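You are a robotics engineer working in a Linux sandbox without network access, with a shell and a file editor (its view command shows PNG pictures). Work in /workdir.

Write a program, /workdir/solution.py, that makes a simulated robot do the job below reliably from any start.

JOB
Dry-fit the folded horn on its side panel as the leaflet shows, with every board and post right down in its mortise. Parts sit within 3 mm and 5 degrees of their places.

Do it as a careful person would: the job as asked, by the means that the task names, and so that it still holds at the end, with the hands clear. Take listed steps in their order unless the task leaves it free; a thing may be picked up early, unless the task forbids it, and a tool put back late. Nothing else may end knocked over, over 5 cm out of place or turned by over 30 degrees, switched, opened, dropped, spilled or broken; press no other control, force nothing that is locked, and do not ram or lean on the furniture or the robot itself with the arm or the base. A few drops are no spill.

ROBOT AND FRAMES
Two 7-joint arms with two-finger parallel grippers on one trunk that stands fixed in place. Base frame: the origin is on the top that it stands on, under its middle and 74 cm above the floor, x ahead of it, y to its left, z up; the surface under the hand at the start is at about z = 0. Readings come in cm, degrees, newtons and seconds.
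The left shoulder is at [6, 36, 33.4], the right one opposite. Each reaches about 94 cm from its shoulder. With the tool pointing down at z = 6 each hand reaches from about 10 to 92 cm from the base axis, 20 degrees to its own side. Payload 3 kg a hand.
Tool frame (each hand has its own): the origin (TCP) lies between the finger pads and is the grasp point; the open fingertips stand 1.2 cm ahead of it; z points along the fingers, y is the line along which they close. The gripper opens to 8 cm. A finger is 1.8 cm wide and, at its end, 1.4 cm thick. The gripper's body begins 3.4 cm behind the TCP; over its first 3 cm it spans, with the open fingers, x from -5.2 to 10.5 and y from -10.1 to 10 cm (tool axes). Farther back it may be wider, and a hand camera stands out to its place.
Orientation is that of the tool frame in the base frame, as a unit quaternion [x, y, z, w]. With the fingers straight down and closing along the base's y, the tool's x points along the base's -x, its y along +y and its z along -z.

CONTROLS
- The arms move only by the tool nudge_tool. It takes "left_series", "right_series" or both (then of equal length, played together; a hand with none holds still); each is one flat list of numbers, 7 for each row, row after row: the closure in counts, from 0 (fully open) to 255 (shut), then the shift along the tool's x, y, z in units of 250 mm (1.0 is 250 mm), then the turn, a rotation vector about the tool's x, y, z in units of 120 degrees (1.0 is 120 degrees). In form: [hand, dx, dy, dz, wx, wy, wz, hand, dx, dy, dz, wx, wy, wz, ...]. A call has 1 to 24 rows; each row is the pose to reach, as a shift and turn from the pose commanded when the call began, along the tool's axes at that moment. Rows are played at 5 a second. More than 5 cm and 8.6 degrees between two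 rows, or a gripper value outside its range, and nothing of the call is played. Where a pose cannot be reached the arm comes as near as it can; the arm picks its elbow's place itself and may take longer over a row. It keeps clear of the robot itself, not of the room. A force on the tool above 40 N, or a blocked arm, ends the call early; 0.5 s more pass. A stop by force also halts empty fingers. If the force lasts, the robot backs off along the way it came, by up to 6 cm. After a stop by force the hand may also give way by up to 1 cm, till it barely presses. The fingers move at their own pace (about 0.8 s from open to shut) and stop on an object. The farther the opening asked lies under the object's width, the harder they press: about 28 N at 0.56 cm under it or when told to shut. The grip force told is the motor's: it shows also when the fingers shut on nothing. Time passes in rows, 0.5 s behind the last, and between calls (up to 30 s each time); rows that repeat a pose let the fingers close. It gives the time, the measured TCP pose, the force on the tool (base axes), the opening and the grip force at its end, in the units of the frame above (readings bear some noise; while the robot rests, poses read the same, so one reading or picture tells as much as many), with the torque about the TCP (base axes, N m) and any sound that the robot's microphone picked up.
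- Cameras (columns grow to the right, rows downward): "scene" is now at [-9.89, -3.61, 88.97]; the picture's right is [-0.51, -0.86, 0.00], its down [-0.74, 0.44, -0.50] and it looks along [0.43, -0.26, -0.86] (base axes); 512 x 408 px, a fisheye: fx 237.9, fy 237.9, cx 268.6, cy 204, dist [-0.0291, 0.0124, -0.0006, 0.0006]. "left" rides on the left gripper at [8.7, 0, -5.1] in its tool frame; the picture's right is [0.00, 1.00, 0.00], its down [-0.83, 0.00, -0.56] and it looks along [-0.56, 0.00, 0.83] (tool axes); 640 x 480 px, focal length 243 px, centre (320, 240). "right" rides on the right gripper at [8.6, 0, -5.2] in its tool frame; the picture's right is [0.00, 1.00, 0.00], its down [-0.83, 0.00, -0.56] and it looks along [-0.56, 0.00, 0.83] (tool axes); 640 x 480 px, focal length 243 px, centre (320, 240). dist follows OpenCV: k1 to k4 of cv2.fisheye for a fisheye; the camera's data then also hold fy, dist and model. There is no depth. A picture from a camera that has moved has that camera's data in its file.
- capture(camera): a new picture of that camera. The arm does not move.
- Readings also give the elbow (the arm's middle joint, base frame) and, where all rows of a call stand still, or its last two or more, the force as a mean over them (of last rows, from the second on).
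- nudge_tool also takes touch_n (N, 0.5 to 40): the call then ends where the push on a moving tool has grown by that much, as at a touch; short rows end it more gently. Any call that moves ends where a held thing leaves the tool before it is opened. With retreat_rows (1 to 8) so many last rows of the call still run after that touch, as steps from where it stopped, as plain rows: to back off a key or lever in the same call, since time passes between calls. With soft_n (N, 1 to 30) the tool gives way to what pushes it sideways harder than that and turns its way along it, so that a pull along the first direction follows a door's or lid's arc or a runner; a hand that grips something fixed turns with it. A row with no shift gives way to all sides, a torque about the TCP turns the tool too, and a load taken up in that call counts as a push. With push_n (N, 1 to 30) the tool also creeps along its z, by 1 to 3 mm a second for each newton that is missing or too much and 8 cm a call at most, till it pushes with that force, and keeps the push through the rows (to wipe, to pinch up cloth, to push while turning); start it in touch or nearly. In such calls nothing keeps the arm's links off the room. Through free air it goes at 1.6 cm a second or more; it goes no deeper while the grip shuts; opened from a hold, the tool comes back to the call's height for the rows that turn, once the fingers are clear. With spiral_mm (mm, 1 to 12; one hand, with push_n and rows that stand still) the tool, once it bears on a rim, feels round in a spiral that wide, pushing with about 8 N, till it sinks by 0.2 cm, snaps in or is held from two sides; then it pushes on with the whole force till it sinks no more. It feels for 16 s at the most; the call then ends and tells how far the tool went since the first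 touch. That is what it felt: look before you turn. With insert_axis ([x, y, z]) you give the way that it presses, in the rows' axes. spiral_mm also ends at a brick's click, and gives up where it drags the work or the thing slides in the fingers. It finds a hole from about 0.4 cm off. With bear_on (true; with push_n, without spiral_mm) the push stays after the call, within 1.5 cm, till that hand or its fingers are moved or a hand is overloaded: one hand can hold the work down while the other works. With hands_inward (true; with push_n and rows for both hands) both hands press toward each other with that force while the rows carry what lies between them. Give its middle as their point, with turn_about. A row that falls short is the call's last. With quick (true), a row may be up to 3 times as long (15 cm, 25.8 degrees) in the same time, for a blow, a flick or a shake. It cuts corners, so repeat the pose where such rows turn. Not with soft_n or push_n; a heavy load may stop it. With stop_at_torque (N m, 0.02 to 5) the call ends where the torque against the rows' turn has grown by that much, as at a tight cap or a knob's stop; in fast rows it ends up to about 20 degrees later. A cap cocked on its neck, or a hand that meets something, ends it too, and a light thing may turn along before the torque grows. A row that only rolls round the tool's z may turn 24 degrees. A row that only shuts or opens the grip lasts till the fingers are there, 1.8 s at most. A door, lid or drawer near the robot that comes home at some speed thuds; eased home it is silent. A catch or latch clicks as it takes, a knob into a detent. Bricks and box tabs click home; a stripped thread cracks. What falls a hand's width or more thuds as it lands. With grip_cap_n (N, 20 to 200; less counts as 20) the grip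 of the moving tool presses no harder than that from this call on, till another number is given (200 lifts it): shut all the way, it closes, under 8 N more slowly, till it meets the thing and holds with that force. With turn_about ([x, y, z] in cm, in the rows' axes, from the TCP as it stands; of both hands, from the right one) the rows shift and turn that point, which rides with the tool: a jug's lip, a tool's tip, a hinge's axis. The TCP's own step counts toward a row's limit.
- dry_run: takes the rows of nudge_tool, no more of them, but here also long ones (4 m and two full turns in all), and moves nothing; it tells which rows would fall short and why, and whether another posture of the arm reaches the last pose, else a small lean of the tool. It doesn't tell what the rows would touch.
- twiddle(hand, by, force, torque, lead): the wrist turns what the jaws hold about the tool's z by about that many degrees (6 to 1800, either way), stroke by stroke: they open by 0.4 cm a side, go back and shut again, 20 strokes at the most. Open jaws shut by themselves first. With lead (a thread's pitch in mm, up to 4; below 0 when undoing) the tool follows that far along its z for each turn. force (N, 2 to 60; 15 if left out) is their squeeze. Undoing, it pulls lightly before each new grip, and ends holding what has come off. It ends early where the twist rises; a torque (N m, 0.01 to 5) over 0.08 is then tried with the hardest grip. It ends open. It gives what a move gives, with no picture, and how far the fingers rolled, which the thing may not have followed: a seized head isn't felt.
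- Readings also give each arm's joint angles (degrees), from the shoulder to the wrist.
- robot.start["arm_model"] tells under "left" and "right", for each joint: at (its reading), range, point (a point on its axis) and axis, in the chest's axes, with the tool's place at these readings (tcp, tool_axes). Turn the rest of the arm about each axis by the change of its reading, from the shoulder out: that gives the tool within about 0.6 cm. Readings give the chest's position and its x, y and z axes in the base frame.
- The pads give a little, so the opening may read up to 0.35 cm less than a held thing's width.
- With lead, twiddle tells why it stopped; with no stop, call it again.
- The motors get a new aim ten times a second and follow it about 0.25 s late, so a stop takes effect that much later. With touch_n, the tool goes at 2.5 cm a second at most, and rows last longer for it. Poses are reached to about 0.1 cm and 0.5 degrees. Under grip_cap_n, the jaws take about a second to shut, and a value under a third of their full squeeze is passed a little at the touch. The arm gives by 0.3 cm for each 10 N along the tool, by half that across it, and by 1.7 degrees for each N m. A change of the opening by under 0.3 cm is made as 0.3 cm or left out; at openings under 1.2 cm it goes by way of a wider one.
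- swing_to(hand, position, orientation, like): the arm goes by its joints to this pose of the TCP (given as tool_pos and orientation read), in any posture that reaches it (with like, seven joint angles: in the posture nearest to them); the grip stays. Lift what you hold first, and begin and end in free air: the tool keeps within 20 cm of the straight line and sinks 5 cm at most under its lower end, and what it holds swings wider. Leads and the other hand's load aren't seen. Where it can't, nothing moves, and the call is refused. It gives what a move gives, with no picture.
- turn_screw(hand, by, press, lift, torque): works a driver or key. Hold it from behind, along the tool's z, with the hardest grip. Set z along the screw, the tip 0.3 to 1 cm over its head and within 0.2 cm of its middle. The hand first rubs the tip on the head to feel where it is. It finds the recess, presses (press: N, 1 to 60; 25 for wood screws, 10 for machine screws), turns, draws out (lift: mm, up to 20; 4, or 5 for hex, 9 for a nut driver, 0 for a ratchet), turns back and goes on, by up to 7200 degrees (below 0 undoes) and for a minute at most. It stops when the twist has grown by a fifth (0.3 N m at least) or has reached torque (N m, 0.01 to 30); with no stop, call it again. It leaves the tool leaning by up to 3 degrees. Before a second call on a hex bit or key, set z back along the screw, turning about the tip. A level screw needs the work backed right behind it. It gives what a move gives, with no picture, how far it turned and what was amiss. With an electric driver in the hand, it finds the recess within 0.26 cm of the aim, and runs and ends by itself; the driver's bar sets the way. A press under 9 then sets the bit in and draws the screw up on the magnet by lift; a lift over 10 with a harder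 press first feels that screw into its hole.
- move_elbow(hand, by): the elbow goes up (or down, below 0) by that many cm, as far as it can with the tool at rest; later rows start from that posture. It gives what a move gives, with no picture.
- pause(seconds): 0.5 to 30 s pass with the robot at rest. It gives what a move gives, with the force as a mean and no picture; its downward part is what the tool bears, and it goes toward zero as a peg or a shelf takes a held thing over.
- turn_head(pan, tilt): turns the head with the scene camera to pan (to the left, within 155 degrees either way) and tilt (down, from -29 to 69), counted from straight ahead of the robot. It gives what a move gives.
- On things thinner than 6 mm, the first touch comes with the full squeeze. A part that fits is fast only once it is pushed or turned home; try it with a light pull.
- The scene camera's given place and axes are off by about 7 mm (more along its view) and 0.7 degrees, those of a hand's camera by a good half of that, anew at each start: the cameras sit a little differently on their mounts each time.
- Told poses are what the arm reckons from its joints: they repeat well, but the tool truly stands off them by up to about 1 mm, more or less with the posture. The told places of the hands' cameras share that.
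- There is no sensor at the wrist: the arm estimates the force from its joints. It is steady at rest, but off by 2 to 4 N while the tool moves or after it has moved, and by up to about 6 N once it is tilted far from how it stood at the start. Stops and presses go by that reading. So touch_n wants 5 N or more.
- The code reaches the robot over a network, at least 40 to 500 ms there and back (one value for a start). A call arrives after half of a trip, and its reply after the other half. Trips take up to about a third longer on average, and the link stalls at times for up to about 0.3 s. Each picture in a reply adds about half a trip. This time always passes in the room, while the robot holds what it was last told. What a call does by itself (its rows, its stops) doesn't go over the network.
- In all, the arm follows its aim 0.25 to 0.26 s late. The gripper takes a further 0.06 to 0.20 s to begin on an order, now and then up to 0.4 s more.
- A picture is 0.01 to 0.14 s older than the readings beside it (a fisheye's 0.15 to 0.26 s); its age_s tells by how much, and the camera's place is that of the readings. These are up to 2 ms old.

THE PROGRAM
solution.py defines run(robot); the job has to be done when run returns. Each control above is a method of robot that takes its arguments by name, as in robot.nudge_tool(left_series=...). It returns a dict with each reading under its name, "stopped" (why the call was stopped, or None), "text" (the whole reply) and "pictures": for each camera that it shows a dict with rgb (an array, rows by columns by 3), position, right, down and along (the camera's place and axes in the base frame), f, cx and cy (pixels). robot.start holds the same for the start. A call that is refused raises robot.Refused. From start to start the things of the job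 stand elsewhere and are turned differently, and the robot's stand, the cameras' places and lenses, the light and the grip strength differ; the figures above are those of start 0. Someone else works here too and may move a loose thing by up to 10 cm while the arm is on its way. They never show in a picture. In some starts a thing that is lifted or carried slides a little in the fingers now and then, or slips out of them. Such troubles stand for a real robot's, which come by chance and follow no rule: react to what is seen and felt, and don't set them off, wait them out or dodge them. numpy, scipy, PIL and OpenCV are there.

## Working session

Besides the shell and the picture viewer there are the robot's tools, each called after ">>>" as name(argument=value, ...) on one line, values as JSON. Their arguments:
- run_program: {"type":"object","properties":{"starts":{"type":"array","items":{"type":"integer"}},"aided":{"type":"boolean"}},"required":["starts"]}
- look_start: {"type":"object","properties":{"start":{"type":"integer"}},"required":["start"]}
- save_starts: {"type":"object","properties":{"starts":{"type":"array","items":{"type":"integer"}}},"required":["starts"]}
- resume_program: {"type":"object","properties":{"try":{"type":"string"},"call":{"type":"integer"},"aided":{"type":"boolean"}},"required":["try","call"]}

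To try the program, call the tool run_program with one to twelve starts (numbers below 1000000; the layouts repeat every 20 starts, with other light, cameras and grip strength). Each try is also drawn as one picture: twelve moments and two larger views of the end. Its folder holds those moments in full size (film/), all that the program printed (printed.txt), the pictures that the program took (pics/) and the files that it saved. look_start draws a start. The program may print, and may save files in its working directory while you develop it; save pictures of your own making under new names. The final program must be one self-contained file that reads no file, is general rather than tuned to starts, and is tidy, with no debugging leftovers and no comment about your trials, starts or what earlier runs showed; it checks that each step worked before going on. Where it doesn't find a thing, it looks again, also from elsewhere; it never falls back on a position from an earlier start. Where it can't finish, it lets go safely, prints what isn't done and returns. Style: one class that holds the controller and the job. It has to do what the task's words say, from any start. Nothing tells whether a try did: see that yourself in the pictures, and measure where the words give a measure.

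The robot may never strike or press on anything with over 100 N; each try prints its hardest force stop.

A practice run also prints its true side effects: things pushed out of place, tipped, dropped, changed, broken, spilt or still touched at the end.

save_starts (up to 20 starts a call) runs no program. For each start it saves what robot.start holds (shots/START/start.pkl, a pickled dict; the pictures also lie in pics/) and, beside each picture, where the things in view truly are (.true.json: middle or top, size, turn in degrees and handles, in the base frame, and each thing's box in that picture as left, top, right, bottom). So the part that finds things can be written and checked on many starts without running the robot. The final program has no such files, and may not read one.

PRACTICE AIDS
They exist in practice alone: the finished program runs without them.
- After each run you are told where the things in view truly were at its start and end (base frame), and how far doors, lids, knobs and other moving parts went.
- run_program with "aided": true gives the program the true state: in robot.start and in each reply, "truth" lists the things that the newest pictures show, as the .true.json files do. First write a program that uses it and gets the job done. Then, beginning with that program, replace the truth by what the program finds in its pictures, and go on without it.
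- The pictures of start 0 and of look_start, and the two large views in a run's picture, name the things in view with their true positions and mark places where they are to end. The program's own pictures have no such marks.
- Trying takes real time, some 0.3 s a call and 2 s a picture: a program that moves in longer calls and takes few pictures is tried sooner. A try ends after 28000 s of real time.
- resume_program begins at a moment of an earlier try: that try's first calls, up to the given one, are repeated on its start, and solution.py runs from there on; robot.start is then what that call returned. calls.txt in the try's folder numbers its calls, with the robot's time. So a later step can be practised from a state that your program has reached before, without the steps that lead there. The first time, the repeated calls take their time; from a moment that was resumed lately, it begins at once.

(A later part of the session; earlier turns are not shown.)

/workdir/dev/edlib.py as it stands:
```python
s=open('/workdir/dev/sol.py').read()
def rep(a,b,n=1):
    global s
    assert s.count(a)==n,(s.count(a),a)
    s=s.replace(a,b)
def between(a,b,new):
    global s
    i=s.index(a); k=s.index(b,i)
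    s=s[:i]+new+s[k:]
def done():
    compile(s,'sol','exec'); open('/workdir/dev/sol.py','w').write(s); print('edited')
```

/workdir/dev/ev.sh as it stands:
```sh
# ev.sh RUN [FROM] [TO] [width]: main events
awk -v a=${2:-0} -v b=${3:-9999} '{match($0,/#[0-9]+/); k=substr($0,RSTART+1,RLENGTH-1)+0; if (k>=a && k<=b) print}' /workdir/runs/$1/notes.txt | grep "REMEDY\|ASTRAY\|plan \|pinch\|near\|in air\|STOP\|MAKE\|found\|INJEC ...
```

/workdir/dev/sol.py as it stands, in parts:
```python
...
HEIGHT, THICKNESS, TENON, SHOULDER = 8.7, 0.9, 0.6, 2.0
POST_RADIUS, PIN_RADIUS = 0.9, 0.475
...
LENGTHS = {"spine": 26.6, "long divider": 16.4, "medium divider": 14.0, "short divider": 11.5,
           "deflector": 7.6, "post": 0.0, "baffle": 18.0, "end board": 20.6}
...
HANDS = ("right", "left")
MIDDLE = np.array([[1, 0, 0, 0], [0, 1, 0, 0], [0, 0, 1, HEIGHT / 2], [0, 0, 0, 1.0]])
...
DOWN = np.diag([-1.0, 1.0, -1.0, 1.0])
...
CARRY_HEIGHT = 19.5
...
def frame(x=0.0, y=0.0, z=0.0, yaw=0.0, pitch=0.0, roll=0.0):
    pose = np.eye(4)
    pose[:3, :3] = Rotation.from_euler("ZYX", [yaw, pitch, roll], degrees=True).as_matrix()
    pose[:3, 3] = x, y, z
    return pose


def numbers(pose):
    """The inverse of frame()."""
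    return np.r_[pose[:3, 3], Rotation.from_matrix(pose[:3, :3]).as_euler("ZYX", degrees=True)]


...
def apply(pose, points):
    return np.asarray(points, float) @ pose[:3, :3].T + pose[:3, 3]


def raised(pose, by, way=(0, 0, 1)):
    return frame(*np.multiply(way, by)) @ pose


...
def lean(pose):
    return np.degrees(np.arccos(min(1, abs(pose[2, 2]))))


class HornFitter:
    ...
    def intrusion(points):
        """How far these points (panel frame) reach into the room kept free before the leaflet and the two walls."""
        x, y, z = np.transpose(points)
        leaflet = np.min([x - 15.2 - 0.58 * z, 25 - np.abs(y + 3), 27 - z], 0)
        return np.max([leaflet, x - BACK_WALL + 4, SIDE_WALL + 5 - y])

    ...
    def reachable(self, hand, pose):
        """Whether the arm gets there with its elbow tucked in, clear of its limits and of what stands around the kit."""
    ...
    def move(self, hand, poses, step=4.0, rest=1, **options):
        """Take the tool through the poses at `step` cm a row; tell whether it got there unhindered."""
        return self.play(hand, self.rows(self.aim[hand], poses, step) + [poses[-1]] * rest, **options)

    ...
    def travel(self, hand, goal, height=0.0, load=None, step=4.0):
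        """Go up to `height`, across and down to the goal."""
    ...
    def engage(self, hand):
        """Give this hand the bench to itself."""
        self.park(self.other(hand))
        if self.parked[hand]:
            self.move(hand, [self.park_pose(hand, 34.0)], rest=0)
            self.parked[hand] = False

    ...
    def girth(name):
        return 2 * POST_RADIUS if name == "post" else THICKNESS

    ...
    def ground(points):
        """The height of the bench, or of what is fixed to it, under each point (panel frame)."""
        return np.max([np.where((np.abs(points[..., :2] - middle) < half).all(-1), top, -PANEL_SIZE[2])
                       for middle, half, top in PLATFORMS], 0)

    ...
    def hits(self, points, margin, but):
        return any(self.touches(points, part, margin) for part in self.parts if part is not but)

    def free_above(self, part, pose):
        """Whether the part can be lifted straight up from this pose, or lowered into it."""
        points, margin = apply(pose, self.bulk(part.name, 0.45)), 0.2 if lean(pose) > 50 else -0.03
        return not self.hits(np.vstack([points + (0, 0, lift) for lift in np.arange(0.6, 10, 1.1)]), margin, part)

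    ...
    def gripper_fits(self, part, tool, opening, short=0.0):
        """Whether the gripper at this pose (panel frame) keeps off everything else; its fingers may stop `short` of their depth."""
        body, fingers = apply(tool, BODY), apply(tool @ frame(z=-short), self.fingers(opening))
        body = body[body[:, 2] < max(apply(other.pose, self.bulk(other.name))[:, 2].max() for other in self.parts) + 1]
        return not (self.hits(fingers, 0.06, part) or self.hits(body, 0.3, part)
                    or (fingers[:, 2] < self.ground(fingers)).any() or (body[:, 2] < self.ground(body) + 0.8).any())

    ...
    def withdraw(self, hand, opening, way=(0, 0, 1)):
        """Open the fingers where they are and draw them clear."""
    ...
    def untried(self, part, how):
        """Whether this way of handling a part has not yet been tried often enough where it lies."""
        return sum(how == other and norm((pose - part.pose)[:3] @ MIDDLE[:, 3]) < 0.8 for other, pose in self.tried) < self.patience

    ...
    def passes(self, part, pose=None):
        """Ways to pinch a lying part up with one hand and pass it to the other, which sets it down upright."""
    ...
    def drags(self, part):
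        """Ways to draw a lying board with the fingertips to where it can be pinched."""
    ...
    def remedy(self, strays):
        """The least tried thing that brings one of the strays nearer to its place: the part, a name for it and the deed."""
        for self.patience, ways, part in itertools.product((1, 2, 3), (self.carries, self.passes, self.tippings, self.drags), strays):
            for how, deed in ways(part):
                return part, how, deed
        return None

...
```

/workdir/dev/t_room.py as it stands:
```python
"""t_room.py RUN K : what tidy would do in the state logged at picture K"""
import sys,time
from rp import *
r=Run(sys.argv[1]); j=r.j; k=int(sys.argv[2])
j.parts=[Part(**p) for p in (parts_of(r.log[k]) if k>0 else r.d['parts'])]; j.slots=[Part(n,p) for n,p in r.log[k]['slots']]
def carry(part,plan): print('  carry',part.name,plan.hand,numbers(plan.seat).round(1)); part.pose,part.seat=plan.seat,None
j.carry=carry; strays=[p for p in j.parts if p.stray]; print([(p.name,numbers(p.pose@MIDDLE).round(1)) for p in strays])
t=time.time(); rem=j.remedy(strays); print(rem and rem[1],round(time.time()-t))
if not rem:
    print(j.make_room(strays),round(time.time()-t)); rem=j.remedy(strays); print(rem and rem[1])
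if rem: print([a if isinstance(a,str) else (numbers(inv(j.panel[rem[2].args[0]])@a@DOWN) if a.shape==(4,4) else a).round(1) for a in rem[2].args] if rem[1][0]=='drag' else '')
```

```bash
cd /workdir/dev; cp sol.py sol_v7b.py; cat > e.py <<'EOF'
from edlib import *
import edlib
between("    def drags(self, part):","    def remedy(self, strays):",'''    def drags(self, part):
        """Ways to draw a lying part with the fingertips to where it can be pinched; a post rides in a gap between them."""
        if lean(part.pose) < 50 or not self.free_above(part, part.pose):
            return
        middle, bulk, is_post = part.pose @ MIDDLE, self.bulk(part.name, 0.45), part.name == "post"
        points, yaw, opening = apply(part.pose, bulk), numbers(middle)[3], POST_RADIUS * is_post
        rim = points[np.isin(bulk[:, 2], (0.45, HEIGHT - 0.45))]

        def flat(shift):
            height = self.ground(points + shift).max() + self.girth(part.name) / 2
            return frame(*(middle[:3, 3] + shift)[:2], height, yaw, 0, 90) @ inv(MIDDLE)

        for distance, bearing in itertools.product((2, 4, 6, 8, 11, 14, 18), range(0, 360, 45)):
            way = frame(yaw=bearing)[:3, 0]
            steps = [way * step for step in range(1, distance + 1)]
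            lead = points + 0.5 * way if is_post else rim[(rim - middle[:3, 3]) @ way > 0]
            hows = [("drag", bearing, trailing) for trailing in (not is_post, is_post) if self.untried(part, ("drag", bearing, trailing))]
            if (hows and not any(self.hits(points + step + (0, 0, 0.5), 0.1, part) or self.intrusion(points + step) > max(1, self.intrusion(points))
                                 or (self.ground(lead + step) > np.maximum(lead[:, 2] + 0.3, self.ground(lead))).any() for step in steps)
                    and all(next(self.passes(part, flat(way * (distance + miss))), None) for miss in (0.4, -0.6))):
                for how in hows:
                    for hand, tool in self.presses(part, (part.pose, flat(steps[-1] / 2), flat(steps[-1])), way * how[2], opening):
                        yield how, functools.partial(self.drag, hand, tool, self.panel[hand][:3, :3] @ steps[-1], opening)

    def presses(self, part, poses, way, opening):
        """Hands and poses whose fingertips can follow a lying part through these poses.

        They bear on its middle or, if a way is given, as far behind as it is backed, so that its front edge doesn't catch.
        """
        middle, reach = part.pose @ MIDDLE, max(0, LENGTHS[part.name] / 2 - SHOULDER)
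        spots = np.array([(x, self.girth(part.name) / 2, z) for x in np.unique(np.linspace(-reach, reach, 5)) for z in np.arange(-3.2, 3.3, 0.4)])
        floors = self.ground(apply(middle, spots) - 0.3 * way)
        costs = norm(spots, axis=1) + 1.5 * spots @ middle[:3, :3].T @ way + 20 * way.any() * (floors < floors.max() - 0.35)
        turns = numbers(middle)[3] + np.array([90, -90]) if part.name == "post" else range(0, 360, 45)
        for spot, tilt, turn in itertools.product(spots[costs.argsort()[:30]], (0, 15), turns):
            tools = [frame(*apply(pose @ MIDDLE, spot), turn, tilt) @ frame(z=1.5) @ DOWN for pose in poses]
            for hand in sorted(HANDS, key=self.parked.get) if all(self.gripper_fits(part, tool, opening) for tool in tools) else ():
                if all(self.reachable(hand, self.panel[hand] @ tool) for tool in tools + [raised(tools[0], 15)]):
                    yield hand, self.panel[hand] @ tools[0]

    def drag(self, hand, start, shift, opening):
        self.engage(hand)
        self.opening[hand] = opening
        if self.travel(hand, raised(start, 9), CARRY_HEIGHT) and self.move(hand, [raised(start, 1.0)], step=0.5, rest=2, touch_n=10):
            for _ in range(2):
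                self.move(hand, [raised(start, -2.5)], step=0.16, touch_n=7)
            self.move(hand, [raised(self.tool(hand), -0.3)])
            self.move(hand, [frame(*shift) @ self.aim[hand]], step=1.2)
        self.withdraw(hand, opening)

''')
done()
EOF
python3 e.py; sed -i 's/a if isinstance(a,str) else/a if isinstance(a,(str,float)) else/' t_room.py; python3 t_room.py 040_start76 -1;  python3 t_room.py 040_start76 267
```

```text
edited
[('post', array([  3.2,  17.6,  -0.3, -65.4,  -0. ,  90.5]))]
None 6
MAKE ROOM post
  carry post left [ 7.  22.6 -0.9  0.   0.   0. ]
True 8
('drag', 135, False)
['right', array([ 2.5, 17.3,  2.1, 24.6,  0. ,  0. ]), array([-1.4,  1.4,  0. ]), 0.9]
[('post', array([   6.9,   22.6,   14.1, -120. ,   -0. ,   -0.4]))]
('take', 'right', 180, 0) 0
```

```bash
cd /workdir/dev; cat > e.py <<'EOF'
from edlib import *
rep("lead = points + 0.5 * way if is_post","lead = points + 0.4 * way - (0, 0, 0.5) if is_post")
done()
EOF
python3 e.py;  python3 t_room.py 040_start76 -1;  python3 t_room.py 040_start76 268; grep -n "#26[5-9]\|#27[0-1]" /workdir/runs/040_start76/notes.txt | cut -c1-150 | tail -20; ./ev.sh 035_start75 0 90
```

```text
edited
[('post', array([  3.2,  17.6,  -0.3, -65.4,  -0. ,  90.5]))]
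None 6
MAKE ROOM post
  carry post left [ 7.  22.6 -0.9  0.   0.   0. ]
True 8
('drag', 180, False)
['right', array([ 2.5, 17.3,  2.1, 24.6,  0. ,  0. ]), array([-18. ,  -0.1,   0. ]), 0.9]
[('post', array([  3.2,  17.3,  -0.3, -65.2,   0. ,  89.2]))]
None 5
False 5
None
428:[2266s #267] check end board [-0.2  -0.02  0.13 -0.  ] 0.93
429:[2266s #267] check end board [ 0.01 -0.01  0.06  0.07] 0.87
430:[2266s #267] check post [ 0.02  0.    0.11 -0.  ] 0.87
431:[2266s #267] check spine [-0.04 -0.02  0.07 -0.02] 0.74
432:[2266s #267] check baffle [0.07 0.01 0.08 0.11] 0.87
433:[2266s #267] check short divider [ 0.13 -0.    0.09  0.31] 0.83
434:[2266s #267] check medium divider [-0.06  0.04  0.12 -0.01] 0.87
435:[2266s #267] check long divider [-0.05  0.02  0.12  0.24] 0.88
436:[2266s #267] check deflector [ 0.23 -0.    0.1  -0.05] 0.75
437:[2266s #267] check post [-0.19 -0.25  0.08  0.  ] 0.1
438:[2266s #267] found post [   3.24   17.31   -0.35 -155.67   89.17   -0.46] 0.87
439:[2280s #268] inspect long divider right [-0.27 -0.03  0.09  0.27  0.    0.  ] 0.88
440:[2289s #269] in hand [ 0.05  0.02  0.08 -0.01 -0.03] 0.79
441:[2289s #269] plan long divider right (180, 180, (0.0), 0, 2.7)
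442:[2294s #270]    truth [-0.02  0.02  0.16] 0
443:[2294s #270] in hand [ 0.   -0.01 -0.02  0.17  0.14] 0.84
444:[2294s #270] mortise [ 0.06  0.06  0.   -0.11] 0.97
445:[2297s #271]    truth [-0.06 -0.    0.16] 0
446:[2297s #271] in hand [ 0.   -0.01 -0.02  0.16  0.12] 0.82
[#22] found short divider [ -4.9 -22.63 3.47 -0.01 0.05 -0.19] 0.9
[#22] found end board [-0.14 29.84 3.51 0.02 -0.26 0.3 ] 0.89
[#22] found spine [-0.14 33.43 3.48 0.02 -0.05 0.1 ] 0.85
[#22] found long divider [-0.13 26.18 3.53 -0. -0.01 -0.6 ] 0.85
[#22] found medium divider [ 0.11 -26.23 3.51 0.17 -0.41 -0.31] 0.84
[#22] found post [ 6.89 22.59 3.48 56.82 0.12 -0.64] 0.8
[#22] found deflector [-5.16 22.59 3.5 -0.01 0.25 -0.5 ] 0.79
[#22] found post [ 7.13 -22.61 3.51 21.73 -0.32 -0.08] 0.79
[#22] found end board [ 0.12 -33.45 3.5 0.04 -0.14 -0.45] 0.88
[#22] found baffle [ 0.12 -29.85 3.51 0.09 -0.34 -0.52] 0.87
[#24] plan spine right (0, 0, (0.0), 0, 2.7)
[#30] plan long divider left (180, 180, (0.0), 0, 2.7)
[#36] plan medium divider right (180, 180, (-0.5), 15, 1.9)
[#44] plan short divider right (180, 180, (-2.5), 25, 1.5)
[#50] plan deflector left (0, 180, (0.0), 0, 2.7)
[#56] plan post right (300, 0, 0, 0, 2.7)
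[#62] plan post left (330, 0, 0, 25, 2.3)
[#69] plan baffle right (180, 180, (-3.5), 0, 2.7)
[#75] plan baffle left (180, 0, (0.0), 0, 2.7)
[#75] INJECT baffle 21
[#75] STOP left fly INJECTED DROP
[#75] ASTRAY
[#86] found spine [13.5 0.05 1.95 90.76 0.19 66.15] 0.95
[#86] found end board [-0.15 25.58 0.22 0.6 -0.23 89.11] 0.91
[#86] found baffle [-15.43 5.19 -0.58 -88.9 3.16 89.94] 0.81
[#86] REMEDY end board ('pinch', 'left', (3.0), (9.0), (-1.0), (-0.0))
[#86] pinch end board left [ 9.29 25.69 1.11 0.6 -0.23 -0.89]
[#89] near [ 0.01 0.02 -0.09 -0.05 -0.03 0.97] 0.96
[#89] pinched -0.29 7.45
[#90] in air [-0.14 -0.23 -0.04 0.28] 0.82
```

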